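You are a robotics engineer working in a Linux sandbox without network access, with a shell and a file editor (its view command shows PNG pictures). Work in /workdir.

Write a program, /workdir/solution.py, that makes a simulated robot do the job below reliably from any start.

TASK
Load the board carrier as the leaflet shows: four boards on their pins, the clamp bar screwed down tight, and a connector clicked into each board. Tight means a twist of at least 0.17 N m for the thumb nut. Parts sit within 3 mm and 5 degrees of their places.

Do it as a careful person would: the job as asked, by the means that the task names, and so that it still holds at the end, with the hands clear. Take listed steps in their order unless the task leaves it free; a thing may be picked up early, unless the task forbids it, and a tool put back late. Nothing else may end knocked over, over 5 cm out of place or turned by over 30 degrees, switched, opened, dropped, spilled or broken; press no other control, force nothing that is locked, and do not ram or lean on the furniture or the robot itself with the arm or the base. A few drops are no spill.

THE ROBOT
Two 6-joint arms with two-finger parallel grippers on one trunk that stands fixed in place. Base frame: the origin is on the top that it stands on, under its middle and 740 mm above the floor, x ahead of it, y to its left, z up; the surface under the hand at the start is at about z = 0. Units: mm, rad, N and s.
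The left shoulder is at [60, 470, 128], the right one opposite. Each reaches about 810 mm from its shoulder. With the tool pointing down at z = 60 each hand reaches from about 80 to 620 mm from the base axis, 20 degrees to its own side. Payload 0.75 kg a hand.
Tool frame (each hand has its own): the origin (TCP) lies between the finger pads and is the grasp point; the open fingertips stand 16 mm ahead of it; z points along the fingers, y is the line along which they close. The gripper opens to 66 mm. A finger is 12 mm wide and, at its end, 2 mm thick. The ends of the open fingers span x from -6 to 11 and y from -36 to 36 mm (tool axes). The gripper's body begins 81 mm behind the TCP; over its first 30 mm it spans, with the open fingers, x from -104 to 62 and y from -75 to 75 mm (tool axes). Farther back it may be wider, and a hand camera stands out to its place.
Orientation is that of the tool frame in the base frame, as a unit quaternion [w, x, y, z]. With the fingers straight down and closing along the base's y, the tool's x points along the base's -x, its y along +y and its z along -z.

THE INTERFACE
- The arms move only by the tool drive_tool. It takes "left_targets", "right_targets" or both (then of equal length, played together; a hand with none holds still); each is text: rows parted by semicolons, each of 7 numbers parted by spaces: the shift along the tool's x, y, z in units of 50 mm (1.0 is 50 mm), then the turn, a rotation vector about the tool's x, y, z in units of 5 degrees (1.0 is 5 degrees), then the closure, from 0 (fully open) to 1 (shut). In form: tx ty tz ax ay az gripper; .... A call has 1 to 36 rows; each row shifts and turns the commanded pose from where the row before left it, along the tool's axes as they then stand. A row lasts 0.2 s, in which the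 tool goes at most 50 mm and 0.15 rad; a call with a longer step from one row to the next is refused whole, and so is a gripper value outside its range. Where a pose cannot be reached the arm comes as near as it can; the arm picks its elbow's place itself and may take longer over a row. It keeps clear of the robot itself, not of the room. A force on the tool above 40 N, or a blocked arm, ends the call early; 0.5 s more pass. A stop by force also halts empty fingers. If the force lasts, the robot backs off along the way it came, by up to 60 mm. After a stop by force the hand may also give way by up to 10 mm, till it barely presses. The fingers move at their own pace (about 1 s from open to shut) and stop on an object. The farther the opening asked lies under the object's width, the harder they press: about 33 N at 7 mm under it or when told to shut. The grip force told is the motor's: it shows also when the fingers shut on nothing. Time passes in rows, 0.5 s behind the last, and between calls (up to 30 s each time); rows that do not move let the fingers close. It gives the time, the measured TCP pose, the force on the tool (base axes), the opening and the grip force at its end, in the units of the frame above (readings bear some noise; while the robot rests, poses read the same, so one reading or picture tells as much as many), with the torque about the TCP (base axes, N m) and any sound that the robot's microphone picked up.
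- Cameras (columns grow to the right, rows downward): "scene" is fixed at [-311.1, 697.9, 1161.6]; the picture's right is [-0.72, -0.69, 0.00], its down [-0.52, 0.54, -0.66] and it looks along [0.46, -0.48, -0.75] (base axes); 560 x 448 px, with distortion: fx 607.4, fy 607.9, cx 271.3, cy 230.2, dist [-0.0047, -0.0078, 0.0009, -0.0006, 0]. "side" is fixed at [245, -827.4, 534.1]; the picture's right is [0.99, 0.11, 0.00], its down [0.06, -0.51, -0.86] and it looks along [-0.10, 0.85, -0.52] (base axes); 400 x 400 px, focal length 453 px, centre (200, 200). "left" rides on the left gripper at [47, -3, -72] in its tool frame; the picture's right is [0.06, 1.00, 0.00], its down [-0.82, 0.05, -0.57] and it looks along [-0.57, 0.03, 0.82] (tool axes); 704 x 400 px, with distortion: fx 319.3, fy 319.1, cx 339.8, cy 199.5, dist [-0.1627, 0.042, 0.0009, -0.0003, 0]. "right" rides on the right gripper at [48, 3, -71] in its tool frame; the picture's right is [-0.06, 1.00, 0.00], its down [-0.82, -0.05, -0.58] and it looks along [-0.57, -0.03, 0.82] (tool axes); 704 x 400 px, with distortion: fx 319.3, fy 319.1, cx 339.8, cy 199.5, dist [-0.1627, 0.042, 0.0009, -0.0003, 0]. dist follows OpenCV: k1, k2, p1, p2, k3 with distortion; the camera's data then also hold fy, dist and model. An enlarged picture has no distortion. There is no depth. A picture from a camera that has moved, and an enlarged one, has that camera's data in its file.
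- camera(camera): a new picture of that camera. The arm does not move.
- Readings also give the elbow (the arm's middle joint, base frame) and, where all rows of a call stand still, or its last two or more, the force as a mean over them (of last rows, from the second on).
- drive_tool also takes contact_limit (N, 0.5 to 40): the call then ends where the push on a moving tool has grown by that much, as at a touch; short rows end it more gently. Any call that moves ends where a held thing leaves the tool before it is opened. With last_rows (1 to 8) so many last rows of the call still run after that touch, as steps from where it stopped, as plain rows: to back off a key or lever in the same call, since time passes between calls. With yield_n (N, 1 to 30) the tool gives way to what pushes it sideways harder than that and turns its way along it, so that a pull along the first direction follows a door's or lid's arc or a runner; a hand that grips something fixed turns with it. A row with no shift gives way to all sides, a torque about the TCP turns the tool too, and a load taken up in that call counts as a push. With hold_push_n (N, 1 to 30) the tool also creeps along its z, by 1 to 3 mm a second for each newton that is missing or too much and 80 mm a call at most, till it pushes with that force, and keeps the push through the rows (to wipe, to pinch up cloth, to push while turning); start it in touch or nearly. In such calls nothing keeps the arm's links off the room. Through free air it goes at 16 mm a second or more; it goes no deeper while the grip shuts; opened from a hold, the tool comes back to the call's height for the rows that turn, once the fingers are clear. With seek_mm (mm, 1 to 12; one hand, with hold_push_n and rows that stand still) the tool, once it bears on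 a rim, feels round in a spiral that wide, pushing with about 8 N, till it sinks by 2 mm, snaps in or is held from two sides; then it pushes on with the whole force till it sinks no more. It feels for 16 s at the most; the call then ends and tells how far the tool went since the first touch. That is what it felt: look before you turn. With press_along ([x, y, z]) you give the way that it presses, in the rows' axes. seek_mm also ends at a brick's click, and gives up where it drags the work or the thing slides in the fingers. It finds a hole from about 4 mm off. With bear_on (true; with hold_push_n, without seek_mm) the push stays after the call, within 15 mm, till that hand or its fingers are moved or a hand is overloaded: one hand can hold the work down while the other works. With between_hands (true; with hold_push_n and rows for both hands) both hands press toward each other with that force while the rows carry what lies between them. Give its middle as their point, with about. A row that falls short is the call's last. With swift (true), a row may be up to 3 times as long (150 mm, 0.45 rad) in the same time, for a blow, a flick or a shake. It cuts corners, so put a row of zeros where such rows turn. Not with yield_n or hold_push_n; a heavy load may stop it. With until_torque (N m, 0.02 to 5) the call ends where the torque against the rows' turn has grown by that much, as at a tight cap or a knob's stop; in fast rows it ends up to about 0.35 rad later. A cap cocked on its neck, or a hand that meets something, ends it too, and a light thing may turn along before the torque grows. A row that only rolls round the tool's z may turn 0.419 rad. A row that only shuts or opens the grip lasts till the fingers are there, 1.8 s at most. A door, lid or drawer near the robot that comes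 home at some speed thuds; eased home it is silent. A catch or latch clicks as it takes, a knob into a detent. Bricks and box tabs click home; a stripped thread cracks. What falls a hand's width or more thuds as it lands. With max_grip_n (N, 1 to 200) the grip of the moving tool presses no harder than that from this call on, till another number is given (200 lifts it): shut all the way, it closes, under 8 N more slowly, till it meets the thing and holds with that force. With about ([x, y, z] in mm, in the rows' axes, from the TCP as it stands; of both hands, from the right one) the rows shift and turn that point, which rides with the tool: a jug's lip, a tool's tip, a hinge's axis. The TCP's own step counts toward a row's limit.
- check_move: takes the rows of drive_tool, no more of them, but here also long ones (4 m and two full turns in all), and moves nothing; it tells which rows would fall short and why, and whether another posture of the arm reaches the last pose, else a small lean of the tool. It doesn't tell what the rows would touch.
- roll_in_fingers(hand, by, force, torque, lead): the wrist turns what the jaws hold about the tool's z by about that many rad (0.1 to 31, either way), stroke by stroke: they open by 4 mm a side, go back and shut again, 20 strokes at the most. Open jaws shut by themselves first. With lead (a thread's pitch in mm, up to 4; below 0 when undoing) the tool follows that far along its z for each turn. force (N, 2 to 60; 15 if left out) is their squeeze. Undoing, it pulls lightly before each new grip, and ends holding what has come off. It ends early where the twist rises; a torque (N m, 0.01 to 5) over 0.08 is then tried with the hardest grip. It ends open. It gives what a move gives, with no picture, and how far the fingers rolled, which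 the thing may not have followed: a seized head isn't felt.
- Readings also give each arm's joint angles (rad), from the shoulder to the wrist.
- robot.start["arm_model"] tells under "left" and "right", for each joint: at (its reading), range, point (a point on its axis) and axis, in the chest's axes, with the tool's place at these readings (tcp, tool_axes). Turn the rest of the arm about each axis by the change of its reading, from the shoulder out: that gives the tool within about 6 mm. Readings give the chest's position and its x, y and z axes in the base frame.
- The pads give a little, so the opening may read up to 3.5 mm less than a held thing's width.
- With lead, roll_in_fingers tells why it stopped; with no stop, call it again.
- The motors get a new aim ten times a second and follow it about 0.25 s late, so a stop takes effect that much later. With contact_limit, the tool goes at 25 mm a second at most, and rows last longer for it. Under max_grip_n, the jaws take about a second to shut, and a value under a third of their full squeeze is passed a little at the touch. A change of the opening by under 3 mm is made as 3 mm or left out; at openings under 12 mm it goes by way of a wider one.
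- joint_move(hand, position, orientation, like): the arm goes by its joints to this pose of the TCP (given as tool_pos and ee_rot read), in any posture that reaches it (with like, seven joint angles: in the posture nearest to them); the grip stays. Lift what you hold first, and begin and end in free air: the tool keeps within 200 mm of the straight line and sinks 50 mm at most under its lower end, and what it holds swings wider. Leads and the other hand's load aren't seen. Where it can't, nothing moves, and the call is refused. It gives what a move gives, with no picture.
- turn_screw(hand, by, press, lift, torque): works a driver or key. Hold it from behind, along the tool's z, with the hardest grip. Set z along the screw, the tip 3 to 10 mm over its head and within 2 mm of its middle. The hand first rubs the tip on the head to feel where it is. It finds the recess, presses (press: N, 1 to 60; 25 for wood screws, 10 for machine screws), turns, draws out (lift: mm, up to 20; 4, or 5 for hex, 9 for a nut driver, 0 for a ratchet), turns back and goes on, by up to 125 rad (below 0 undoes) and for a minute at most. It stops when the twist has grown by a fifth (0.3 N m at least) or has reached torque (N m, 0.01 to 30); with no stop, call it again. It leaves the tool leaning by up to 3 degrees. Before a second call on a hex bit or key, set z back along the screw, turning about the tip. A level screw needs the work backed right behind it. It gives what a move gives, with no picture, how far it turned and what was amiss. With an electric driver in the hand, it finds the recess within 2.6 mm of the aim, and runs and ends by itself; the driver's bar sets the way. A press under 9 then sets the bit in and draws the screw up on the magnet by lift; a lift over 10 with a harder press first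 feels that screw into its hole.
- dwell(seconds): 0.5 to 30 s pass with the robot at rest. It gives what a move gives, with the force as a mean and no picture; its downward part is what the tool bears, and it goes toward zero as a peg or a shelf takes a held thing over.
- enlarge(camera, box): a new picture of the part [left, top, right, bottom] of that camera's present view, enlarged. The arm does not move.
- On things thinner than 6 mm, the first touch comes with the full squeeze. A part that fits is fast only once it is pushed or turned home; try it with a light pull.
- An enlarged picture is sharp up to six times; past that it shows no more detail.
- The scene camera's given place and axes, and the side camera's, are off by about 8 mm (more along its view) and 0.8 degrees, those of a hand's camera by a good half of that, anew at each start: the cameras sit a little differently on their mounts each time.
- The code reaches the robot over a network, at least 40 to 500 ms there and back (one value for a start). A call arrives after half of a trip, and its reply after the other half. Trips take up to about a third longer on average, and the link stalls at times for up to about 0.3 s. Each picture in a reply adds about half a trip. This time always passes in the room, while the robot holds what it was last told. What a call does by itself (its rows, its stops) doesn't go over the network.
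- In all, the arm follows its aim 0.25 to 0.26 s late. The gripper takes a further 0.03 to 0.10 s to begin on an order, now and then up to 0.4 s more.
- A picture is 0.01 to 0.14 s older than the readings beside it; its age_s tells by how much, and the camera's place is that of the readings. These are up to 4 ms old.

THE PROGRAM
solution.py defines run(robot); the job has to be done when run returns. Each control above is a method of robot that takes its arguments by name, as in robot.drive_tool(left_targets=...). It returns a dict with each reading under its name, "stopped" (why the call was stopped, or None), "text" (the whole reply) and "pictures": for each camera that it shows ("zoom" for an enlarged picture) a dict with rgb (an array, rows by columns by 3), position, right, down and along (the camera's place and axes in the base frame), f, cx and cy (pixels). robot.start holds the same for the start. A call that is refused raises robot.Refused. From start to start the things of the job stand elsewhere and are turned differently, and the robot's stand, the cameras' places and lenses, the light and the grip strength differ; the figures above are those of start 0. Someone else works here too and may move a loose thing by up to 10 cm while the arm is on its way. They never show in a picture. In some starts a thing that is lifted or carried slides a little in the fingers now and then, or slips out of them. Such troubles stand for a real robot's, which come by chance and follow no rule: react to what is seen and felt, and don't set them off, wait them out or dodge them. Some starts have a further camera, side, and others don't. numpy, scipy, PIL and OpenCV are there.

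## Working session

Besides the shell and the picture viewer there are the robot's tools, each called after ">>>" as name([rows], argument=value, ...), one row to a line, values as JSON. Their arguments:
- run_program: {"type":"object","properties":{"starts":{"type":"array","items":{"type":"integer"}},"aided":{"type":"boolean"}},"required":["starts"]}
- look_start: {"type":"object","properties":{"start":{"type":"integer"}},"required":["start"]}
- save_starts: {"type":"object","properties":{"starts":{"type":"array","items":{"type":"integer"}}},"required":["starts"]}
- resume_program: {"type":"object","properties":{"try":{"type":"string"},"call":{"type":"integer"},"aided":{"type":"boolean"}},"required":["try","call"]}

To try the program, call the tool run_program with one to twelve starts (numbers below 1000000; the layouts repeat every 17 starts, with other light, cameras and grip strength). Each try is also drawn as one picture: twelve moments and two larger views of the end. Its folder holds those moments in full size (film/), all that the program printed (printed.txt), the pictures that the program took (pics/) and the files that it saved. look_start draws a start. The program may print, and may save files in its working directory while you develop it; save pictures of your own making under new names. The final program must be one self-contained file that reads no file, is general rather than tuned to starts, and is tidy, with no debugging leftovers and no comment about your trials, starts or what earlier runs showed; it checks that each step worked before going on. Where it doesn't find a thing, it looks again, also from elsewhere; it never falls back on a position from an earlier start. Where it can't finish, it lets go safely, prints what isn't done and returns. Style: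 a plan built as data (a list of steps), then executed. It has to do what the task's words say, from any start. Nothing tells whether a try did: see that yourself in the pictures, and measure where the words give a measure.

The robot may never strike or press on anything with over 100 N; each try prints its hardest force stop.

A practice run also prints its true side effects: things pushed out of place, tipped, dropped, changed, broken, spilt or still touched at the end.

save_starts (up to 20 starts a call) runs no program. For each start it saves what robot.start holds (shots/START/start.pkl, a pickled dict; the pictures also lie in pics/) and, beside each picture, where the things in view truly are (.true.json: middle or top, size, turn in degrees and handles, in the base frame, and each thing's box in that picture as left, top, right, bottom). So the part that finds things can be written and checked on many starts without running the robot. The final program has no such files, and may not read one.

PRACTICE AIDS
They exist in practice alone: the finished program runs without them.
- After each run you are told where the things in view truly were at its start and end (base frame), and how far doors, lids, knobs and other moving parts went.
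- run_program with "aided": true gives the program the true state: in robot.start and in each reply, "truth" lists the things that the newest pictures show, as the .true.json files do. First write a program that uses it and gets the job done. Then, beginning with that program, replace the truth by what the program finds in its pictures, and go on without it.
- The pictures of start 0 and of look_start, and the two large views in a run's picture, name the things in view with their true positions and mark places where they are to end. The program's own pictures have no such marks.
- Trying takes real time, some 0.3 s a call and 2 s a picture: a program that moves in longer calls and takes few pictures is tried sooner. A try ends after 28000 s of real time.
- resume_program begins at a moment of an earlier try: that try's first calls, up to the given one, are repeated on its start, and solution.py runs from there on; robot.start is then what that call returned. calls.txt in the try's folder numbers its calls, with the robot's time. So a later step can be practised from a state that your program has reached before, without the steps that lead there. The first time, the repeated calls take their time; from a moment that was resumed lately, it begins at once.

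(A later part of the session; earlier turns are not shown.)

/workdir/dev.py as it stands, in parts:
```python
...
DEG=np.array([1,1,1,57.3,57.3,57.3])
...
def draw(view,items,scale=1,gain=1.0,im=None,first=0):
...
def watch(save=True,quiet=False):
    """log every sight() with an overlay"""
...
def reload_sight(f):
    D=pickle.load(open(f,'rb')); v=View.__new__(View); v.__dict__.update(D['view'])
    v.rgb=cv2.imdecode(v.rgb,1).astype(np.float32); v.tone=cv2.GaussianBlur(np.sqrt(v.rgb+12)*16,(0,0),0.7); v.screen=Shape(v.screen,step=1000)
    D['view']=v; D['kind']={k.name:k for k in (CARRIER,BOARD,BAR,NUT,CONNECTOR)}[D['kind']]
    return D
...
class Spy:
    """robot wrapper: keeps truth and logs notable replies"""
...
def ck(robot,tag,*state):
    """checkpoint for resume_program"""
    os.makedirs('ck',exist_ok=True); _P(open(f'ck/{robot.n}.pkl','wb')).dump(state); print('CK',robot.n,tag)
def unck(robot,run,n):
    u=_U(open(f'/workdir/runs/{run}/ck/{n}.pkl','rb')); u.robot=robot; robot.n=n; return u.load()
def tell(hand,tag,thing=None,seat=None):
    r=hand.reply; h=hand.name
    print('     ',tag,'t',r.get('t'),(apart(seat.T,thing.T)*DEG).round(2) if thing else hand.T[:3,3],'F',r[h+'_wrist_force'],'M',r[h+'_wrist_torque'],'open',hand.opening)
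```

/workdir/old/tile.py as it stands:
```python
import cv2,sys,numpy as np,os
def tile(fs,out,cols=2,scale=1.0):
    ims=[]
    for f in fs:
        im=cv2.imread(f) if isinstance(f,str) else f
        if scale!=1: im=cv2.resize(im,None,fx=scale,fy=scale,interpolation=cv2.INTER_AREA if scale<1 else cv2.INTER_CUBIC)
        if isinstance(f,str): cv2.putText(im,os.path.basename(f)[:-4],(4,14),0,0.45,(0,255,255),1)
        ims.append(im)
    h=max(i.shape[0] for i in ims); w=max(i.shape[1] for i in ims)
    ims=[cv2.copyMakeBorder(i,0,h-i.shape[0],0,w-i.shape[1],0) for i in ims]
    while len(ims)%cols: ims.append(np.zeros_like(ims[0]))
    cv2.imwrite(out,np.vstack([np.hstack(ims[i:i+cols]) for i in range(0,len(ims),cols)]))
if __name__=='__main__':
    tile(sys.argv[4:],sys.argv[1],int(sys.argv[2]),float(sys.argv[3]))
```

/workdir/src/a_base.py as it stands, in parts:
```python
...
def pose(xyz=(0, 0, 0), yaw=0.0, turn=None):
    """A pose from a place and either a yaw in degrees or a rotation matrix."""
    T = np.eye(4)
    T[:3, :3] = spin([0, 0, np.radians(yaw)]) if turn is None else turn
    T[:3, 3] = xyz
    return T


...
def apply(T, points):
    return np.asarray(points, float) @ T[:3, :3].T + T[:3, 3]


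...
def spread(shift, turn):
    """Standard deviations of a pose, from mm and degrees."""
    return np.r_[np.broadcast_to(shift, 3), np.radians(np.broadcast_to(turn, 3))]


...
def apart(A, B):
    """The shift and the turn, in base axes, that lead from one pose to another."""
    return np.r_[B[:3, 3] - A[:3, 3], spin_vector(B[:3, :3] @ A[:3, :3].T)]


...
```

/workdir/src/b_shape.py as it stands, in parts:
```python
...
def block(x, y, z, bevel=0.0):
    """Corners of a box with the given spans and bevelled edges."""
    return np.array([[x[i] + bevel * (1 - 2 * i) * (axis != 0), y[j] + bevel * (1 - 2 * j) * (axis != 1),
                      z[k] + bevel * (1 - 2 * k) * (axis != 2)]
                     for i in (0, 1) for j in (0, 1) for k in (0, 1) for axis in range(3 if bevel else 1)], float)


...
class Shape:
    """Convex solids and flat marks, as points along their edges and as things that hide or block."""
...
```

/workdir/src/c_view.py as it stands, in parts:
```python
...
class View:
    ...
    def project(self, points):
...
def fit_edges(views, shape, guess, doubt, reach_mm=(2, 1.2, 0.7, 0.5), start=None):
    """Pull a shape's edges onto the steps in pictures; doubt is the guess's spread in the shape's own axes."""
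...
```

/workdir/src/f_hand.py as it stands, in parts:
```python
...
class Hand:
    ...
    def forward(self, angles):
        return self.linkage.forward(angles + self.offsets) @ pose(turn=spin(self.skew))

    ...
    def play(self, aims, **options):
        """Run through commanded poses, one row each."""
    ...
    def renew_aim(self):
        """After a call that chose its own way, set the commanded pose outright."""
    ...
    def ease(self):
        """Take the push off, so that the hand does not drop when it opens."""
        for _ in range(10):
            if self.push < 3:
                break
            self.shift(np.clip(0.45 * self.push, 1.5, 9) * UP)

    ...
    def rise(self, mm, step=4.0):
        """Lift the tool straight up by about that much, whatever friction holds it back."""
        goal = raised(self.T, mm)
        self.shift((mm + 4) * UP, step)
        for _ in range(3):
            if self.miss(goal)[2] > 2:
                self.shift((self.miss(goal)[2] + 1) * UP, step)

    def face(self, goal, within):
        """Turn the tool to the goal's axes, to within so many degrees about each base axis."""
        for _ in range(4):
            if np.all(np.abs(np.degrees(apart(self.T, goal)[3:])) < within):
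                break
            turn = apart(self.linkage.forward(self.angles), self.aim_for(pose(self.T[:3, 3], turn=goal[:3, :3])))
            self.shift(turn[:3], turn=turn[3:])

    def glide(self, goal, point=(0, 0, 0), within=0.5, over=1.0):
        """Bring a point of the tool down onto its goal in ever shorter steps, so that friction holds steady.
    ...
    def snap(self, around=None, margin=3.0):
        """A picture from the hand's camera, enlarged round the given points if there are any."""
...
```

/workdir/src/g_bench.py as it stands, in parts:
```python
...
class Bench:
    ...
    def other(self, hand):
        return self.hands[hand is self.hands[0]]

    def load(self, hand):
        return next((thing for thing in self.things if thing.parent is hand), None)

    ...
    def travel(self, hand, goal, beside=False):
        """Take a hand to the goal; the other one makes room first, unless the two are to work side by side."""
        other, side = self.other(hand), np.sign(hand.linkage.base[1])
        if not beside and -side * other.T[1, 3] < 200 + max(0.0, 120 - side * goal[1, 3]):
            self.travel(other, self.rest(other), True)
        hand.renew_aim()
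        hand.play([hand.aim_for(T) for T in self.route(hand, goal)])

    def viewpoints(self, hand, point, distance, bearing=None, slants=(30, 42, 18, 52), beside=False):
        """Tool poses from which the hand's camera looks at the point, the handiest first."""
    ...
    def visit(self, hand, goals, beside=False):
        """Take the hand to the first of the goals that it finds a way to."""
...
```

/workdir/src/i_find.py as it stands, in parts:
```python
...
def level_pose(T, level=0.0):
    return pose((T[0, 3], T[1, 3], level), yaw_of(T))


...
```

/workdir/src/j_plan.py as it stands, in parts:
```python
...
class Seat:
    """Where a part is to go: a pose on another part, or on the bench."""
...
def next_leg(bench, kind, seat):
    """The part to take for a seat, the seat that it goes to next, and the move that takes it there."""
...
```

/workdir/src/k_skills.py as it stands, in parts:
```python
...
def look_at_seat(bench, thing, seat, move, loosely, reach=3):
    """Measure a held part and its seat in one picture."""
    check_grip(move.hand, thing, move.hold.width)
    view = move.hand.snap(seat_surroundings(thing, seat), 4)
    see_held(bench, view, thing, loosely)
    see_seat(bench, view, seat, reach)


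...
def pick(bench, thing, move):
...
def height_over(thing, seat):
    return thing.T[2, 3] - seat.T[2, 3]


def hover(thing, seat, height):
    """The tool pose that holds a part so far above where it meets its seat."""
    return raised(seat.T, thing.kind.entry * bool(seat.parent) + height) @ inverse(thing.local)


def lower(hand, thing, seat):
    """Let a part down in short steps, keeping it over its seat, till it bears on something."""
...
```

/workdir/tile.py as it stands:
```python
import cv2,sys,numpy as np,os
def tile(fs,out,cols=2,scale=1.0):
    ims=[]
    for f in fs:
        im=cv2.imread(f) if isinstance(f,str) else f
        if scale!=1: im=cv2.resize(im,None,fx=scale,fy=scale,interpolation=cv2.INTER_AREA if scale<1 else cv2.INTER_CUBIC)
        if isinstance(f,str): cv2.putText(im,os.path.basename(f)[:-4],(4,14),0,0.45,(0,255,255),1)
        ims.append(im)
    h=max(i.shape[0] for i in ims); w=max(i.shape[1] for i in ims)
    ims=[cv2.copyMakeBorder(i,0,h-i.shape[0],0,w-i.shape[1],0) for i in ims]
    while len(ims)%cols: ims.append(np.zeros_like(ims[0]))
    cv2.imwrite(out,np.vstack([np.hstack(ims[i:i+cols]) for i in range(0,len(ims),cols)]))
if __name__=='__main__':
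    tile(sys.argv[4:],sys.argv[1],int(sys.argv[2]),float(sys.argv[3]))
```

```bash
cd /workdir && cut -c1-200 runs/023_start22/log.txt | head -70
```

```text
== nut right 24 0 0.0 True 462
  0 see_resti r nut f=0.72 L=134 at [ 306.3 -295.    -1.1] yaw 0.8 tilt 0.0 d [ 1.   0.1 -1.1 -0.   0.  -0.1] 0.1s
  1 see_resti r nut f=0.73 L=133 at [ 306.2 -294.9   -0.7] yaw 0.8 tilt 0.0 d [-0.1  0.1  0.4 -0.   0.  -0. ] 0.1s
  2 see_held r nut f=0.84 L=107 at [206.6 -97.6  82. ] yaw 107.8 tilt 1.2 d [ 0.2 -0.6  0.5 -0.2 -0.4 -0.1] 0.1s
  3 see_resti r carri f=0.60 L=909 at [178.7  34.9  -0.7] yaw 108.0 tilt 0.2 d [-2.5  0.6 -0.7  0.1 -0.2  0.2] 0.2s
  4 see_held r nut f=0.86 L=107 at [207.6 -91.9  73. ] yaw 108.3 tilt 1.4 d [-0.   0.1  0.   0.5 -0.1 -0. ] 0.0s
  5 see_resti r carri f=0.63 L=916 at [178.7  34.8  -0.4] yaw 108.0 tilt 0.2 d [-0.  -0.1 -0.4 -0.  -0.2  0. ] 0.2s
      lined t 972.8 [-0.32  0.12 13.91  0.61 -0.27  0.25] F [0.2, 2.2, 0.5] M [-0.09, 0.07, -0.03] open 22.5
      lower 2.5 t 973.8 [-0.49 -0.49 11.7   0.7  -0.3   0.25] F [0.7, -0.4, 0.4] M [-0.08, 0.06, -0.01] open 22.5
      lower 2.5 t 974.9 [-0.03  0.51 11.4   1.02 -0.43  0.24] F [0.7, 0.9, 1.2] M [-0.13, 0.06, -0.03] open 22.5
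      lower 2.5 t 975.9 [ 0.06  0.94 10.24  1.18 -0.49  0.25] F [-0.3, -0.1, 4.1] M [-0.12, 0.09, 0.0] open 22.5
      lower 2.5 t 977.0 [ 0.22  1.34  9.86  1.33 -0.55  0.37] F [0.1, -0.6, 11.8] M [-0.19, 0.07, -0.01] open 21.6
  6 see_held r nut f=0.85 L=97 at [207.6 -91.3  61.9] yaw 108.2 tilt 2.7 d [ 0.1 -0.3  0.  -3.7 -0.7 -0.1] 0.1s
  7 see_resti r carri f=0.65 L=911 at [178.6  34.7  -0.9] yaw 108.0 tilt 0.2 d [-0.1 -0.1 -0.9 -0.1 -0.2 -0. ] 0.2s
      looked t 977.0 [ 0.46  1.05 10.34 -2.32 -1.23  0.34] F [0.1, -0.6, 11.8] M [-0.19, 0.07, -0.01] open 21.6
  8 see_held r nut f=0.86 L=97 at [205.3 -98.2  75.2] yaw 108.3 tilt 4.8 d [-0.  -0.2  0.2 -0.5  0.3  0. ] 0.1s
  9 see_resti r carri f=0.63 L=888 at [178.7  34.8  -1. ] yaw 108.0 tilt 0.2 d [ 0.1  0.1 -1.   0.  -0.2 -0. ] 0.2s
 10 see_held r nut f=0.88 L=98 at [206.7 -92.8  70.9] yaw 107.9 tilt 1.8 d [ 0.   0.  -0.1  0.1 -0.   0. ] 0.0s
 11 see_resti r carri f=0.69 L=947 at [178.5  34.5  -0.9] yaw 108.0 tilt 0.2 d [-0.1 -0.3 -0.9 -0.1 -0.1  0. ] 0.3s
      lined t 1036.6 [ 0.19  0.2  12.81 -0.09  0.1  -0.14] F [-1.6, -3.8, -1.3] M [0.01, -0.01, -0.01] open 21.6
      lower 2.5 t 1037.7 [ 0.57  1.28 12.3   0.12  0.01 -0.14] F [-0.9, -1.9, 0.7] M [-0.09, 0.05, -0.01] open 21.6
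      lower 2.5 t 1038.8 [ 0.82  1.8  10.41  0.07  0.03 -0.15] F [-1.4, -2.6, 2.7] M [-0.13, 0.08, -0.03] open 21.6
      lower 2.5 t 1040.1 [ 1.05  2.35 10.36  0.21 -0.04 -0.15] F [0.4, 0.1, 9.4] M [-0.22, 0.07, -0.01] open 21.6
 12 see_held r nut f=0.88 L=97 at [208.1 -90.2  62.2] yaw 107.9 tilt 0.7 d [ 0.1  0.1 -0.   0.1 -0.3  0. ] 0.1s
 13 see_resti r carri f=0.69 L=917 at [178.7  34.3  -0.9] yaw 108.0 tilt 0.2 d [ 0.2 -0.2 -0.9 -0.1 -0.2  0. ] 0.3s
      looked t 1040.1 [ 0.93  2.65 10.37  0.33 -0.34 -0.12] F [0.4, 0.1, 9.4] M [-0.22, 0.07, -0.01] open 21.6
 14 see_held r nut f=0.90 L=97 at [206.2 -94.   77.4] yaw 108.0 tilt 1.2 d [ 0.  -0.1  0.1 -0.2 -0.  -0. ] 0.1s
 15 see_resti r carri f=0.65 L=932 at [178.8  34.6  -0.9] yaw 107.9 tilt 0.2 d [ 0.   0.3 -0.9 -0.1 -0.2 -0. ] 0.3s
 16 see_held r nut f=0.89 L=98 at [206.7 -93.4  72.5] yaw 108.0 tilt 1.2 d [-0. -0.  0.  0. -0.  0.] 0.0s
 17 see_resti r carri f=0.67 L=946 at [178.8  34.3  -0.9] yaw 108.0 tilt 0.2 d [ 0.1 -0.3 -0.9 -0.1 -0.2  0. ] 0.3s
      lined t 1055.8 [-0.15 -0.14 13.28  1.76 -0.98 -0.05] F [-0.3, 0.5, 1.8] M [-0.11, -0.01, 0.02] open 21.6
      lower 2.5 t 1056.8 [-0.53 -0.72 10.64  1.75 -0.98 -0.05] F [0.8, -0.3, 1.9] M [-0.11, 0.02, -0.02] open 21.6
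      lower 2.5 t 1057.9 [-0.4  -0.39 10.52  1.83 -1.01 -0.05] F [-2.4, -5.1, 9.3] M [-0.22, 0.0, 0.03] open 21.6
 18 see_held r nut f=0.88 L=97 at [206.8 -93.1  62.4] yaw 108.1 tilt 2.6 d [-0.   0.2 -0.1  0.4  0.1  0.1] 0.1s
 19 see_resti r carri f=0.70 L=916 at [178.6  34.2  -0.8] yaw 108.0 tilt 0.1 d [-0.2 -0.1 -0.8 -0.1 -0.1  0. ] 0.3s
      looked t 1057.9 [-0.38 -0.16 10.32  2.27 -0.95 -0.02] F [-2.4, -5.1, 9.3] M [-0.22, 0.0, 0.03] open 21.6
 20 see_held r nut f=0.87 L=97 at [205.7 -95.2  74.8] yaw 108.2 tilt 0.4 d [ 0.1 -0.2  0.1 -0.4 -0.1 -0. ] 0.1s
 21 see_resti r carri f=0.67 L=932 at [178.8  34.7  -1. ] yaw 108.0 tilt 0.2 d [ 0.2  0.5 -1.  -0.1 -0.2 -0. ] 0.2s
 22 see_held r nut f=0.88 L=97 at [207.9 -92.4  71.9] yaw 108.1 tilt 1.8 d [-0.   0.  -0.   0.1 -0.   0. ] 0.0s
 23 see_resti r carri f=0.68 L=939 at [179.   34.4  -0.9] yaw 108.0 tilt 0.2 d [ 0.2 -0.4 -0.9 -0.1 -0.1  0. ] 0.2s
      lined t 1099.6 [ 0.4  -0.23 12.59 -0.25  0.2  -0.31] F [0.7, 1.8, 1.3] M [-0.09, 0.01, -0.02] open 21.6
      lower 2.5 t 1100.6 [ 0.46 -0.08 11.58 -0.09  0.13 -0.32] F [0.7, 0.7, 1.2] M [-0.12, 0.03, 0.01] open 21.6
      lower 2.5 t 1101.7 [ 0.34 -0.22 10.4   0.03  0.07 -0.32] F [-0.3, -0.3, 5.0] M [-0.13, 0.04, 0.02] open 21.6
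      lower 2.5 t 1102.9 [ 0.27 -0.05 10.45  0.09  0.15 -0.4 ] F [-0.6, -1.1, 12.3] M [-0.24, 0.08, 0.04] open 21.6
 24 see_held r nut f=0.88 L=97 at [207.6 -92.7  62.4] yaw 107.6 tilt 0.2 d [ 0.  -0.1  0.1 -0.2 -0.1  0. ] 0.1s
 25 see_resti r carri f=0.70 L=915 at [178.5  34.5  -0.8] yaw 108.0 tilt 0.2 d [-0.4  0.2 -0.8 -0.1 -0.2  0. ] 0.2s
      looked t 1102.9 [ 0.77 -0.25 10.58 -0.18  0.08 -0.36] F [-0.6, -1.1, 12.3] M [-0.24, 0.08, 0.04] open 21.6
 26 see_held r nut f=0.88 L=97 at [204.9 -96.3  77.6] yaw 107.8 tilt 1.7 d [ 0.  -0.  -0.   0.   0.   0.1] 0.1s
 27 see_resti r carri f=0.65 L=909 at [178.9  34.6  -0.8] yaw 107.9 tilt 0.2 d [ 0.4  0.  -0.8 -0.1 -0.2 -0.1] 0.2s
 28 see_held r nut f=0.87 L=97 at [206.8 -92.9  72. ] yaw 108.2 tilt 2.1 d [-0.   0.  -0.   0.1 -0.   0. ] 0.0s
 29 see_resti r carri f=0.70 L=954 at [178.7  34.5  -0.7] yaw 108.0 tilt 0.2 d [-0.2 -0.1 -0.7 -0.1 -0.2  0. ] 0.2s
      lined t 1119.6 [ 0.17  0.02 12.99 -0.52  0.13  0.26] F [-2.3, -3.9, 0.2] M [-0.07, 0.04, 0.0] open 21.6
      lower 2.5 t 1120.7 [ 0.74  1.02 11.76 -0.39  0.06  0.23] F [-0.1, -1.7, 0.9] M [-0.11, 0.03, 0.0] open 21.6
      lower 2.5 t 1122.0 [ 1.24  2.16 10.55 -0.21 -0.02  0.22] F [-1.6, -0.7, 0.4] M [-0.12, 0.02, 0.0] open 21.6
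      lower 2.5 t 1123.2 [ 1.36  2.33 10.35  0.18 -0.2   0.31] F [0.7, 2.3, 9.6] M [-0.17, 0.04, 0.02] open 21.6
 30 see_held r nut f=0.88 L=97 at [208.4 -90.2  62.2] yaw 108.3 tilt 0.6 d [ 0.   0.1 -0.1  0.1 -0.1  0. ] 0.1s
 31 see_resti r carri f=0.70 L=914 at [178.6  34.3  -1. ] yaw 108.0 tilt 0.2 d [-0.1 -0.2 -1.  -0.1 -0.2 -0. ] 0.3s
      looked t 1123.2 [ 1.48  2.64 10.55  0.26 -0.29  0.36] F [0.7, 2.3, 9.6] M [-0.17, 0.04, 0.02] open 21.6
 32 see_held r nut f=0.88 L=96 at [206.1 -94.5  76.9] yaw 108.5 tilt 1.3 d [-0.1  0.1 -0.1  0.3  0.3  0. ] 0.1s
 33 see_resti r carri f=0.64 L=922 at [178.7  34.8  -0.7] yaw 107.9 tilt 0.2 d [ 0.1  0.5 -0.7 -0.  -0.2 -0. ] 0.2s
 34 see_held r nut f=0.87 L=97 at [206.3 -93.1  71.4] yaw 107.4 tilt 1.2 d [ 0.  -0.1  0.1 -0.2 -0.1  0. ] 0.0s
 35 see_resti r carri f=0.68 L=946 at [178.7  34.5  -0.7] yaw 108.0 tilt 0.2 d [-0.1 -0.3 -0.7 -0.1 -0.2  0.1] 0.2s
      lined t 1144.0 [ 0.4  -0.03 13.35  1.28 -0.48 -0.71] F [-0.8, -0.1, 0.4] M [-0.1, 0.11, 0.01] open 21.6
      lower 2.5 t 1145.1 [ 0.55  0.41 11.99  1.38 -0.62 -0.63] F [0.4, 1.4, 1.6] M [-0.08, 0.03, 0.01] open 21.6
      lower 2.5 t 1146.2 [ 0.35 -0.19 10.33  1.4  -0.63 -0.64] F [-0.6, -0.2, 4.8] M [-0.1, 0.09, 0.01] open 21.6
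      lower 2.5 t 1147.2 [ 0.25 -0.35 10.18  1.4  -0.62 -0.76] F [-1.1, -4.1, 13.3] M [-0.22, 0.1, -0.02] open 21.6
 36 see_held r nut f=0.89 L=96 at [207.4 -93.   62.7] yaw 107.3 tilt 1.7 d [ 0.  -0.1  0.1 -0.1 -0.2  0. ] 0.1s
 37 see_resti r carri f=0.70 L=925 at [178.7  34.3  -0.6] yaw 108.0 tilt 0.2 d [-0.  -0.2 -0.6 -0.1 -0.1  0. ] 0.2s
      looked t 1147.2 [ 0.21 -0.19 10.22  1.25 -0.84 -0.74] F [-1.1, -4.1, 13.3] M [-0.22, 0.1, -0.02] open 21.6
 38 see_held r nut f=0.87 L=96 at [205.4 -97.1  78. ] yaw 107.5 tilt 0.6 d [ 0.1 -0.1  0.1 -0.2 -0.1  0.1] 0.1s
```

```bash
cd /workdir && python tile.py v/a.png 2 1 runs/023_start22/o/{002,016,018,024,036,038}.jpg; grep -E "looked" runs/023_start22/log.txt | cut -c1-120
```

```text
      looked t 977.0 [ 0.46  1.05 10.34 -2.32 -1.23  0.34] F [0.1, -0.6, 11.8] M [-0.19, 0.07, -0.01] open 21.6
      looked t 1040.1 [ 0.93  2.65 10.37  0.33 -0.34 -0.12] F [0.4, 0.1, 9.4] M [-0.22, 0.07, -0.01] open 21.6
      looked t 1057.9 [-0.38 -0.16 10.32  2.27 -0.95 -0.02] F [-2.4, -5.1, 9.3] M [-0.22, 0.0, 0.03] open 21.6
      looked t 1102.9 [ 0.77 -0.25 10.58 -0.18  0.08 -0.36] F [-0.6, -1.1, 12.3] M [-0.24, 0.08, 0.04] open 21.6
      looked t 1123.2 [ 1.48  2.64 10.55  0.26 -0.29  0.36] F [0.7, 2.3, 9.6] M [-0.17, 0.04, 0.02] open 21.6
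      looked t 1147.2 [ 0.21 -0.19 10.22  1.25 -0.84 -0.74] F [-1.1, -4.1, 13.3] M [-0.22, 0.1, -0.02] open 21.6
      looked t 1188.3 [ 0.25  0.32 10.24  1.73 -0.91 -0.39] F [-0.8, -1.9, 13.0] M [-0.23, 0.09, -0.03] open 21.6
      looked t 1207.5 [ 0.3   0.97 10.34  1.94 -1.   -0.45] F [0.8, 0.3, 12.4] M [-0.19, 0.09, -0.01] open 21.6
```

View /workdir/v/a.png

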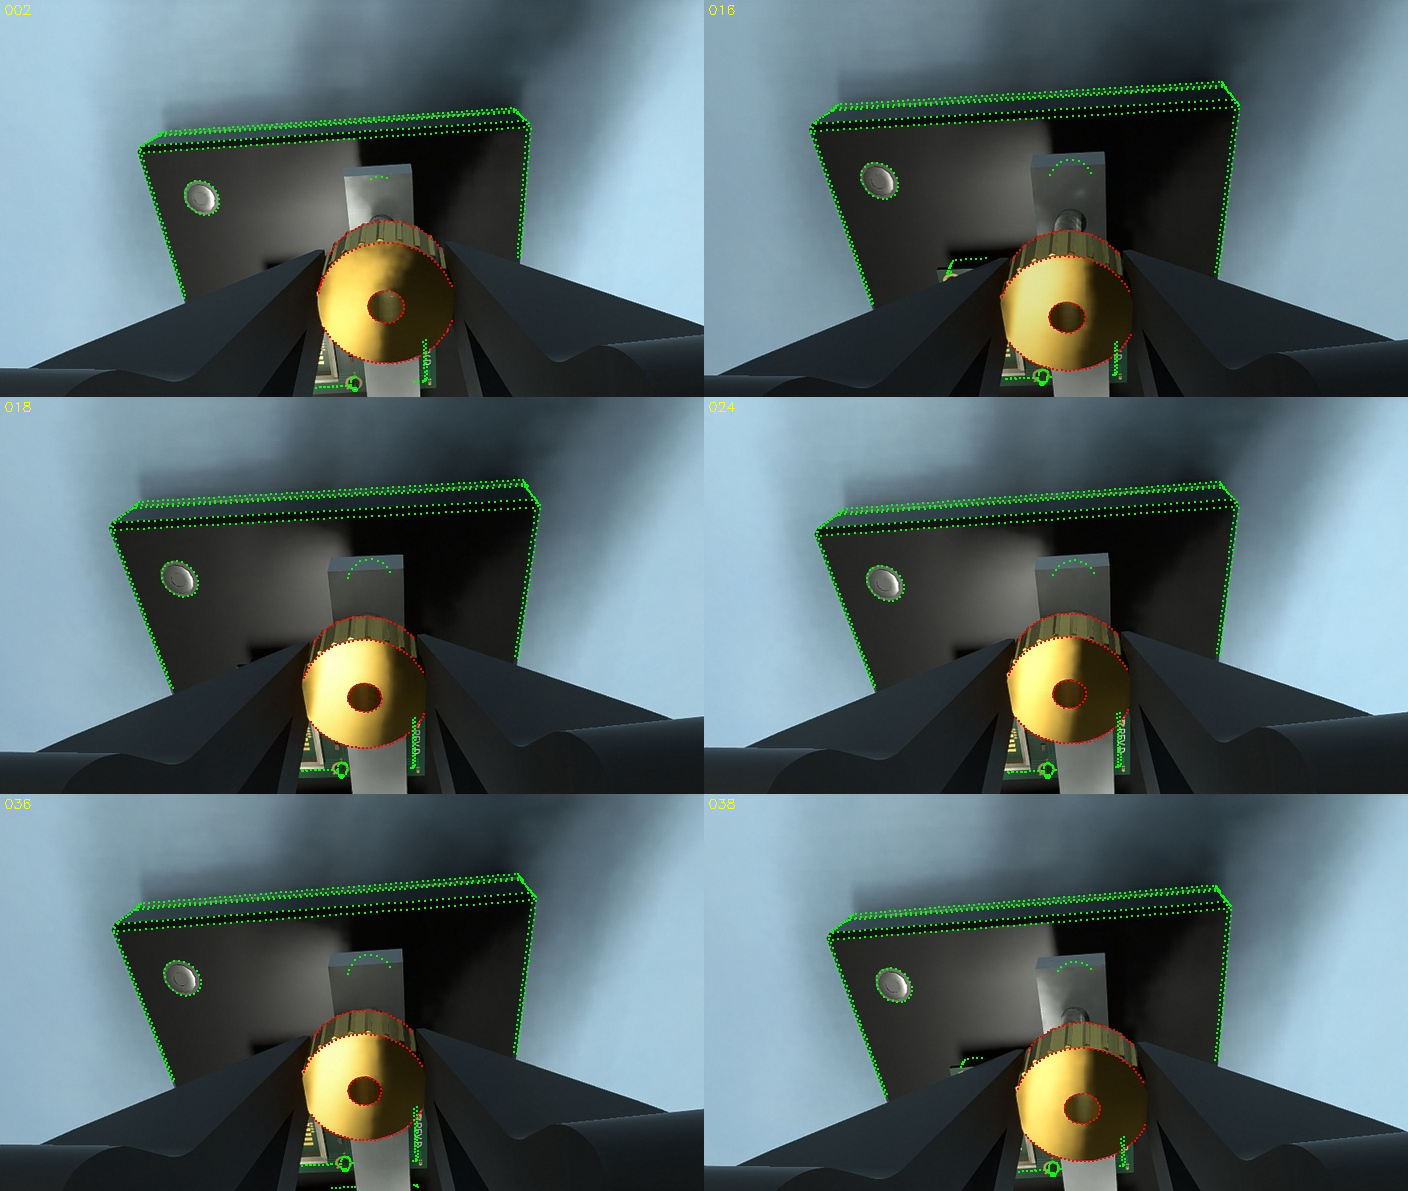

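```bash
cd /workdir && grep -l seek_mm runs/*/calls.txt | head; cat > solution.py <<'E'
import sys; sys.path.insert(0,'/workdir')
from dev import *
import dev
def run(robot):
    sys.stdout=open('log.txt','w',buffering=1); t=time.time(); robot=Spy(robot)
    b,=unck(robot,'018_start22',462); watch(quiet=True)
    for h in b.hands: h.clicks=0
    for th in b.things: th.fitted=th.parent is not None; th.askew=False
    studs=[Seat(b.carrier,pose((x,y,BAR_LEVEL+10)),True) for x,y in STUDS]
    thing,stop,move=next_leg(b,NUT,studs[0]); hand=move.hand
    pick(b,thing,move); seat=Seat(stop.parent,stop.local@pose(yaw=move.seat_turn))
    b.travel(hand,hover(thing,seat,25)); look_at_seat(b,thing,seat,move,True,12)
    ck(robot,'over',b,thing,seat,move)
    lk=b.other(hand)
    try:
        end=seat.T[:3,3]+10*UP
        b.visit(lk,b.viewpoints(lk,end,260,-60,(52,60,42),True),True)
    except Setback as e: print(e)
    for k in range(5):
        hand.face(hover(thing,seat,0),1); hand.glide(hover(thing,seat,8),thing.local[:3,3],1.2,3)
        look_at_seat(b,thing,seat,move,False)
        hand.glide(hover(thing,seat,1.5),thing.local[:3,3],0.5,2); lower(hand,thing,seat)
        look_at_seat(b,thing,seat,move,True); tell(hand,'looked',thing,seat)
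        lk.snap(seat.T[:3,3]+block((-20,20),(-20,20),(-5,25)))
        if height_over(thing,seat)>8:
            hand.ease()
            hand.play([hand.aim]*2,hold_push_n=6,seek_mm=3); tell(hand,'sought',thing,seat)
            look_at_seat(b,thing,seat,move,True); tell(hand,'looked',thing,seat)
            lk.snap(seat.T[:3,3]+block((-20,20),(-20,20),(-5,25)))
        hand.ease(); tell(hand,'eased',thing,seat)
        hand.rise(24-height_over(thing,seat)); hand.renew_aim(); look_at_seat(b,thing,seat,move,True)
    print(time.time()-t)
E
```

```text
(no output)
```

>>> resume_program(try="018_start22", call=462, aided=true)

```text
start 22: the program ran to its end; ended at 1220 s after 175 calls; force stops 0; side effects: carrier nut1 is still touched; picture: runs/024_start22/film.png
truly, at the start (base frame, mm): board carrier middle [180.0, 32.0, 31.0], turned 107.0 degrees; sensor board middle [328.0, 344.0, 17.0], turned -94.0 degrees; sensor board middle [321.0, 270.0, 17.0], turned -99.0 degrees; sensor board middle [412.0, 336.0, 17.0], turned -97.0 degrees; sensor board middle [405.0, 262.0, 17.0], turned -93.0 degrees; clamp bar middle [435.0, 60.0, 17.0], turned -89.0 degrees; sensor connector middle [215.0, -240.0, 19.0], turned -57.0 degrees; sensor connector middle [368.0, -171.0, 19.0], turned 73.0 degrees; sensor connector middle [331.0, 90.0, 19.0], turned -177.0 degrees; sensor connector middle [323.0, -196.0, 19.0], turned 116.0 degrees; thumb nut middle [303.0, -297.0, 7.0], turned -32.0 degrees; thumb nut middle [473.0, -343.0, 7.0], turned 115.0 degrees; bar rest middle [435.0, 60.0, 6.0], turned -89.0 degrees; board rest middle [367.0, 303.0, 6.0], turned -96.0 degrees; carrier leaflet middle [595.0, 25.0, 133.0], turned -96.0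 degrees; red scrap tray middle [315.0, 510.0, 15.0], turned -90.0 degrees
truly, at the end (base frame, mm): board carrier middle [179.0, 31.0, 31.0], turned 106.0 degrees; sensor board middle [170.0, 59.0, 37.0], turned 106.0 degrees; sensor board middle [205.0, -56.0, 37.0], turned 106.0 degrees; sensor board middle [154.0, 117.0, 37.0], turned 106.0 degrees; sensor board middle [188.0, 2.0, 37.0], turned 106.0 degrees; clamp bar middle [168.0, 27.0, 47.0], turned 106.0 degrees; sensor connector middle [215.0, -240.0, 19.0], turned -57.0 degrees; sensor connector middle [368.0, -171.0, 19.0], turned 73.0 degrees; sensor connector middle [331.0, 90.0, 19.0], turned -177.0 degrees; sensor connector middle [323.0, -196.0, 19.0], turned 116.0 degrees; thumb nut middle [203.0, -103.0, 85.0], turned 84.0 degrees; thumb nut middle [473.0, -343.0, 7.0], turned 115.0 degrees; red scrap tray middle [315.0, 510.0, 15.0], turned -90.0 degrees; board rest middle [367.0, 303.0, 6.0], turned -96.0 degrees; bar rest middle [435.0, 60.0, 6.0], turned -89.0 degrees; scorched sensor plug middle [414.0, 680.0, 19.0], turned -84.0 degrees
```

```bash
cd /workdir && cut -c1-330 runs/024_start22/log.txt | head -90; ls runs/024_start22/pics | grep png
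```

```text
CK 480 over
the left hand finds no place to look from
      lower 2.5 t 961.6 [ 0.28  0.28 10.52  0.96 -0.26  0.46] F [0.6, 0.5, 3.9] M [-0.12, 0.06, -0.02] open 22.5
      lower 2.5 t 962.7 [ 0.43  0.84 10.38  1.14 -0.32  0.46] F [-0.1, -0.9, 11.2] M [-0.2, 0.09, 0.0] open 21.6
      looked t 962.7 [ 0.38  0.51 10.18 -0.44 -1.29  0.5 ] F [-0.1, -0.9, 11.2] M [-0.2, 0.09, 0.0] open 21.6
   [495] drive_tool {'hold_push_n': 6, 'seek_mm': 3} stopped=stopped in row 2 (right hand): it sank and bears again, or is held from two sides; the commanded pose is now the measured one {'t': 974.5, 'the right tool went since the first touch': [1.0, -2.6, -5.0], 'stopped in row 2 (right hand)': 'it sank and bears again, or is h
      sought t 974.5 [ 1.24 -2.81  5.38 -0.68 -0.81  1.16] F [-0.3, 2.3, 4.4] M [-0.15, 0.09, -0.04] open 21.6
      looked t 974.5 [ 1.34 -2.23  5.93 -0.39 -0.53  1.27] F [-0.3, 2.3, 4.4] M [-0.15, 0.09, -0.04] open 21.6
      eased t 976.0 [ 1.02 -2.13  5.85 -0.37 -0.56  1.23] F [0.4, 1.9, -3.0] M [0.01, 0.06, -0.01] open 21.6
      lower 2.5 t 1030.2 [ 0.1  -0.29 11.61  0.68  0.01 -0.44] F [0.5, 0.5, 1.0] M [-0.1, 0.03, -0.02] open 21.6
      lower 2.5 t 1031.3 [ 0.27  0.15 10.42  0.83 -0.05 -0.45] F [1.0, -0.6, 5.2] M [-0.18, 0.03, -0.04] open 21.6
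      lower 2.5 t 1032.3 [ 0.24  0.14 10.7   0.88 -0.07 -0.45] F [-0.2, -2.0, 10.4] M [-0.2, 0.06, 0.02] open 21.6
      looked t 1032.3 [ 0.55  0.1  10.71  0.68 -0.07 -0.42] F [-0.2, -2.0, 10.4] M [-0.2, 0.06, 0.02] open 21.6
   [536] drive_tool {'hold_push_n': 6, 'seek_mm': 3} stopped=stopped in row 2 (right hand): it sank and bears again, or is held from two sides; the commanded pose is now the measured one {'t': 1045.7, 'the right tool went since the first touch': [0.3, -2.6, -5.1], 'stopped in row 2 (right hand)': 'it sank and bears again, or is 
      sought t 1045.7 [ 0.72 -2.49  5.36  1.04 -0.23 -0.09] F [0.0, -0.7, -3.9] M [0.04, 0.06, -0.02] open 21.6
      looked t 1045.7 [ 0.99 -2.05  5.5  -0.45 -0.6   0.01] F [0.0, -0.7, -3.9] M [0.04, 0.06, -0.02] open 21.6
      eased t 1045.7 [ 0.99 -2.05  5.5  -0.45 -0.6   0.01] F [0.0, -0.7, -3.9] M [0.04, 0.06, -0.02] open 21.6
      lower 2.5 t 1071.1 [ 0.01  0.82 10.54 -0.99 -1.31  0.09] F [-0.6, -0.2, 4.5] M [-0.1, 0.09, 0.06] open 21.6
      lower 2.5 t 1072.2 [ 0.01  0.7  10.37 -0.88 -1.36  0.08] F [0.2, 0.3, 13.0] M [-0.2, 0.07, -0.06] open 21.6
      looked t 1072.2 [ 0.15  0.66 10.15 -0.96 -1.59  0.05] F [0.2, 0.3, 13.0] M [-0.2, 0.07, -0.06] open 21.6
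   [559] drive_tool {'hold_push_n': 6, 'seek_mm': 3} stopped=stopped in row 2 (right hand): it sank and bears again, or is held from two sides; the commanded pose is now the measured one {'t': 1084.2, 'the right tool went since the first touch': [0.6, -0.9, -4.8], 'stopped in row 2 (right hand)': 'it sank and bears again, or is 
      sought t 1084.2 [ 1.07 -2.09  4.79 -1.91 -0.79  0.3 ] F [-0.6, 0.5, 1.6] M [-0.03, -0.14, 0.0] open 21.6
      looked t 1084.2 [ 0.92 -2.09  5.31 -0.44 -0.19  0.34] F [-0.6, 0.5, 1.6] M [-0.03, -0.14, 0.0] open 21.6
      eased t 1084.2 [ 0.92 -2.09  5.31 -0.44 -0.19  0.34] F [-0.6, 0.5, 1.6] M [-0.03, -0.14, 0.0] open 21.6
      lower 2.5 t 1136.4 [-0.07 -0.35 10.61  1.13 -0.28 -0.47] F [-0.1, 1.8, 1.2] M [-0.09, 0.01, 0.02] open 21.6
      lower 2.5 t 1137.5 [-0.02 -0.32 10.43  1.2  -0.31 -0.48] F [-0.8, -1.2, 4.4] M [-0.14, 0.04, -0.02] open 21.6
      lower 2.5 t 1138.5 [ 0.14  0.02 10.66  1.36 -0.37 -0.49] F [-0.8, -0.5, 10.9] M [-0.21, 0.03, 0.03] open 21.6
      looked t 1138.5 [-0.01  0.21 10.28  1.62 -0.46 -0.51] F [-0.8, -0.5, 10.9] M [-0.21, 0.03, 0.03] open 21.6
   [597] drive_tool {'hold_push_n': 6, 'seek_mm': 3} stopped=stopped in row 2 (right hand): it sank and bears again, or is held from two sides; the commanded pose is now the measured one {'t': 1153.5, 'the right tool went since the first touch': [0.9, -2.7, -5.1], 'stopped in row 2 (right hand)': 'it sank and bears again, or is 
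      sought t 1153.5 [ 1.08 -2.38  5.11  1.92 -0.12  0.22] F [0.2, -0.1, -3.3] M [0.11, -0.02, -0.01] open 21.6
      looked t 1153.5 [ 0.96 -2.19  5.66 -0.08 -0.22  0.35] F [0.2, -0.1, -3.3] M [0.11, -0.02, -0.01] open 21.6
      eased t 1153.5 [ 0.96 -2.19  5.66 -0.08 -0.22  0.35] F [0.2, -0.1, -3.3] M [0.11, -0.02, -0.01] open 21.6
      lower 2.5 t 1197.2 [ 0.18  0.55 10.37  1.26 -0.42 -0.19] F [-0.8, -3.6, 0.6] M [-0.11, 0.05, -0.02] open 21.6
      lower 2.5 t 1198.3 [ 0.82  2.   10.47  1.63 -0.59 -0.21] F [-0.5, 0.3, 1.3] M [-0.12, 0.04, -0.04] open 21.6
      lower 2.5 t 1199.3 [ 0.86  1.98 10.42  1.71 -0.63 -0.22] F [-0.6, -1.7, 12.0] M [-0.21, 0.04, -0.01] open 21.6
      looked t 1199.3 [ 1.1   2.21 10.4   1.96 -0.77 -0.21] F [-0.6, -1.7, 12.0] M [-0.21, 0.04, -0.01] open 21.6
   [631] drive_tool {'hold_push_n': 6, 'seek_mm': 3} stopped=stopped in row 2 (right hand): it sank and bears again, or is held from two sides; the commanded pose is now the measured one {'t': 1215.0, 'the right tool went since the first touch': [-0.4, -5.0, -5.3], 'stopped in row 2 (right hand)': 'it sank and bears again, or is
      sought t 1215.0 [ 0.81 -2.27  5.2   2.34 -0.22 -0.1 ] F [0.0, -0.1, -2.9] M [0.01, 0.13, 0.0] open 21.6
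      looked t 1215.0 [ 0.74 -2.54  5.36 -0.53 -0.58 -0.2 ] F [0.0, -0.1, -2.9] M [0.01, 0.13, 0.0] open 21.6
      eased t 1215.0 [ 0.74 -2.54  5.36 -0.53 -0.58 -0.2 ] F [0.0, -0.1, -2.9] M [0.01, 0.13, 0.0] open 21.6
440.4130184650421
516_zoom.png
521_zoom.png
526_zoom.png
534_zoom.png
540_zoom.png
547_zoom.png
548_zoom.png
551_zoom.png
552_zoom.png
557_zoom.png
565_zoom.png
588_zoom.png
589_zoom.png
593_zoom.png
594_zoom.png
598_zoom.png
607_zoom.png
613_zoom.png
614_zoom.png
617_zoom.png
618_zoom.png
622_zoom.png
630_zoom.png
652_zoom.png
653_zoom.png
656_zoom.png
657_zoom.png
661_zoom.png
668_zoom.png
687_zoom.png
688_zoom.png
691_zoom.png
692_zoom.png
696_zoom.png
```

```bash
cd /workdir && cat > t6.py <<'E'
from dev import *
ims=[]
for n in (3,17,39):
    D=reload_sight(f'runs/023_start22/o/{n:03d}.pkl'); v=D['view']; T=D['T']
    for lean in (0.4,5):
        f=fit_edges([v],CARRIER.shape,level_pose(T),spread((3,3,5),(lean,lean,3)),(2,1.2,.7,.5,.5,.5),start=T); print(n,lean,f.found,apart(T,f.T)*DEG, apply(f.T,(-132,12,63))-apply(T,(-132,12,63)))
    v.screen=Shape()
    im=draw(v,[(CARRIER.shape,T),(BAR.shape,T@pose((0,12,42.5)))],scale=4,gain=1.4)
    p=v.project(apply(T,(-132,12,52)))*4; x,y=p.astype(int); ims.append(im[max(y-450,0):y+150,x-300:x+300])
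cv2.imwrite('v/a.png',np.hstack(ims))
E
python t6.py; python - <<'E'
import json,glob
for f in sorted(glob.glob('/workdir/shots/*/pics/*scene.true.json')):
    d=json.load(open(f)); d=d if isinstance(d,list) else d.get('things',d)
    print(f.split('/')[3],[(t['name'][:9],t['size']) for t in d if t['name'] in('board carrier','clamp bar')])
E
```

```text
3 0.4 0.5797295201168576 [-0.14 -0.04  0.3  -0.02  0.31  0.05] [0.31 0.01 0.19]
3 5 0.5799026513003374 [-0.18 -0.04  0.37 -0.02  0.39  0.07] [0.39 0.02 0.22]
17 0.4 0.6356072896740711 [-0.11 -0.05  0.15 -0.05  0.23  0.05] [0.24 0.03 0.15]
17 5 0.6364833602046083 [-0.13 -0.06  0.15 -0.07  0.27  0.05] [0.28 0.04 0.17]
39 0.4 0.6197169303368254 [-0.15 -0.06  0.24 -0.04  0.27  0.06] [0.29 0.02 0.19]
39 5 0.6222396218258285 [-0.18 -0.08  0.26 -0.06  0.34  0.07] [0.35 0.03 0.22]
0 [('board car', [300.0, 110.0, 63.0]), ('clamp bar', [290.0, 16.0, 10.0])]
1 [('board car', [300.0, 110.0, 63.0]), ('clamp bar', [290.0, 16.0, 10.0])]
10 [('board car', [300.0, 110.0, 63.0]), ('clamp bar', [290.0, 16.0, 10.0])]
11 [('board car', [300.0, 110.0, 63.0]), ('clamp bar', [290.0, 16.0, 10.0])]
12 [('board car', [300.0, 110.0, 63.0]), ('clamp bar', [290.0, 16.0, 10.0])]
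13 [('board car', [300.0, 110.0, 63.0]), ('clamp bar', [290.0, 16.0, 10.0])]
14 [('board car', [300.0, 110.0, 63.0]), ('clamp bar', [290.0, 16.0, 10.0])]
15 [('board car', [300.0, 110.0, 63.0]), ('clamp bar', [290.0, 16.0, 10.0])]
16 [('board car', [300.0, 110.0, 63.0]), ('clamp bar', [290.0, 16.0, 10.0])]
2 [('board car', [300.0, 110.0, 63.0]), ('clamp bar', [290.0, 16.0, 10.0])]
3 [('board car', [300.0, 110.0, 63.0]), ('clamp bar', [290.0, 16.0, 10.0])]
4 [('board car', [300.0, 110.0, 63.0]), ('clamp bar', [290.0, 16.0, 10.0])]
5 [('board car', [300.0, 110.0, 63.0]), ('clamp bar', [290.0, 16.0, 10.0])]
6 [('board car', [300.0, 110.0, 63.0]), ('clamp bar', [290.0, 16.0, 10.0])]
7 [('board car', [300.0, 110.0, 63.0]), ('clamp bar', [290.0, 16.0, 10.0])]
8 [('board car', [300.0, 110.0, 63.0]), ('clamp bar', [290.0, 16.0, 10.0])]
9 [('board car', [300.0, 110.0, 63.0]), ('clamp bar', [290.0, 16.0, 10.0])]
```

View /workdir/v/a.png

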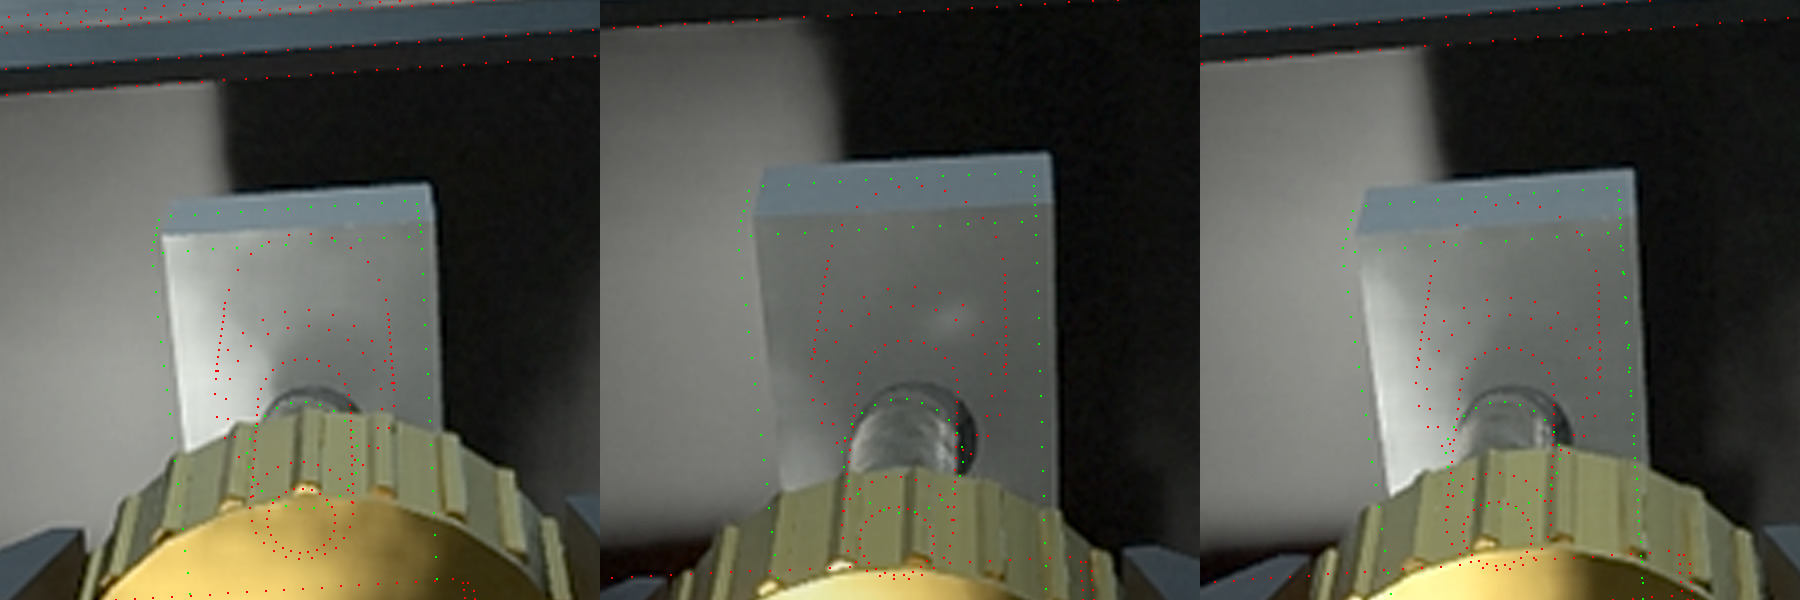

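```bash
cd /workdir && cat > t6.py <<'E'
from dev import *
class R: pass
for run,n in (('024_start22',480),('022_start22',484),('022_start22',535),('019_start22',547)):
    b,*rest=unck(R(),run,n)
    for h in b.hands:
        r=h.reply; raw=np.array(r[h.name+'_joint angles'])[h.linkage.used]
        q=r[h.name+'_ee_rot']; T=pose(r[h.name+'_tool_pos'],turn=Rotation.from_quat([*q[1:],q[0]]).as_matrix())
        print(run,h.name,'raw fk - told',(apart(T,h.linkage.forward(raw))*DEG).round(2),'sharp',(apart(T,h.linkage.forward(h.angles))*DEG).round(2))
        print('    told_mount',h.told_mount[:3,3].round(2),'mount',h.mount[:3,3].round(2),h.linkage.base,h.linkage.upper,h.linkage.fore,h.linkage.tool,r['chest position'])
E
python t6.py; tail -5 runs/024_start22/calls.txt | cut -c1-300; cat runs/024_start22/pics/516_zoom.json
```

```text
024_start22 left raw fk - told [-0.01 -0.06  0.23 -0.03 -0.05 -0.12] sharp [-0.02 -0.02  0.1  -0.02 -0.02 -0.11]
    told_mount [ 47.22  -2.8  -73.25] mount [ 44.84  -4.8  -77.01] [ 60. 470. 128.] [ 59.61   0.   300.01] 299.9001667221944 199.82227103103398 [0.0, 0.2, 128.0]
024_start22 right raw fk - told [ 0.67 -0.06 -0.08 -0.01 -0.04 -0.01] sharp [ 0.24  0.01 -0.05 -0.02 -0.02  0.03]
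    told_mount [ 48.71   3.44 -72.12] mount [ 47.59   4.84 -79.87] [  60. -470.  128.] [ 59.51   0.   300.07] 299.9784992295281 199.8210449377142 [0.0, 0.2, 128.0]
022_start22 left raw fk - told [ 0.16  0.02  0.22  0.03 -0.17  0.09] sharp [ 0.05  0.04  0.08  0.05 -0.16  0.08]
    told_mount [ 47.22  -2.8  -73.25] mount [ 44.84  -4.8  -77.01] [ 60. 470. 128.] [ 59.61   0.   300.01] 299.9001667221944 199.82227103103398 [0.0, 0.2, 128.0]
022_start22 right raw fk - told [-0.14  0.32 -0.23 -0.05 -0.04 -0.06] sharp [-0.06  0.18 -0.1  -0.07 -0.08 -0.08]
    told_mount [ 48.71   3.44 -72.12] mount [ 47.59   4.84 -79.87] [  60. -470.  128.] [ 59.51   0.   300.07] 299.9784992295281 199.8210449377142 [0.0, 0.2, 128.0]
022_start22 left raw fk - told [-0.19  0.1  -0.03 -0.    0.18 -0.02] sharp [-0.1   0.05  0.01 -0.01  0.16 -0.02]
    told_mount [ 47.22  -2.8  -73.25] mount [ 44.84  -4.8  -77.01] [ 60. 470. 128.] [ 59.61   0.   300.01] 299.9001667221944 199.82227103103398 [0.0, 0.2, 128.0]
022_start22 right raw fk - told [-0.16 -0.41  0.23  0.02  0.03 -0.01] sharp [-0.08 -0.24  0.12  0.05  0.02 -0.01]
    told_mount [ 48.71   3.44 -72.12] mount [ 47.59   4.84 -79.87] [  60. -470.  128.] [ 59.51   0.   300.07] 299.9784992295281 199.8210449377142 [0.0, 0.2, 128.0]
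019_start22 left raw fk - told [-0.3   0.06 -0.01  0.04 -0.04 -0.09] sharp [-0.12  0.03  0.02  0.03 -0.05 -0.08]
    told_mount [ 47.22  -2.8  -73.25] mount [ 44.84  -4.8  -77.01] [ 60. 470. 128.] [ 59.61   0.   300.01] 299.9001667221944 199.82227103103398 [0.0, 0.2, 128.0]
019_start22 right raw fk - told [ 0.02  0.43 -0.19  0.03 -0.01  0.16] sharp [ 0.03  0.24 -0.1   0.01 -0.03  0.13]
    told_mount [ 48.71   3.44 -72.12] mount [ 47.59   4.84 -79.87] [  60. -470.  128.] [ 59.51   0.   300.07] 299.9784992295281 199.8210449377142 [0.0, 0.2, 128.0]
633 1215.8 s enlarge
634 1217.7 s drive_tool
635 1218.8 s drive_tool
636 1219.7 s joint_move
637 1219.9 s enlarge
{"position": [144.6, 74.3, 173.5], "right": [0.9271, 0.3708, -0.0538], "down": [0.3228, -0.7178, 0.617], "along": [0.1902, -0.5894, -0.7852], "f": 267.4, "cx": 340.0, "cy": 198.7, "age_s": 0.03}
```

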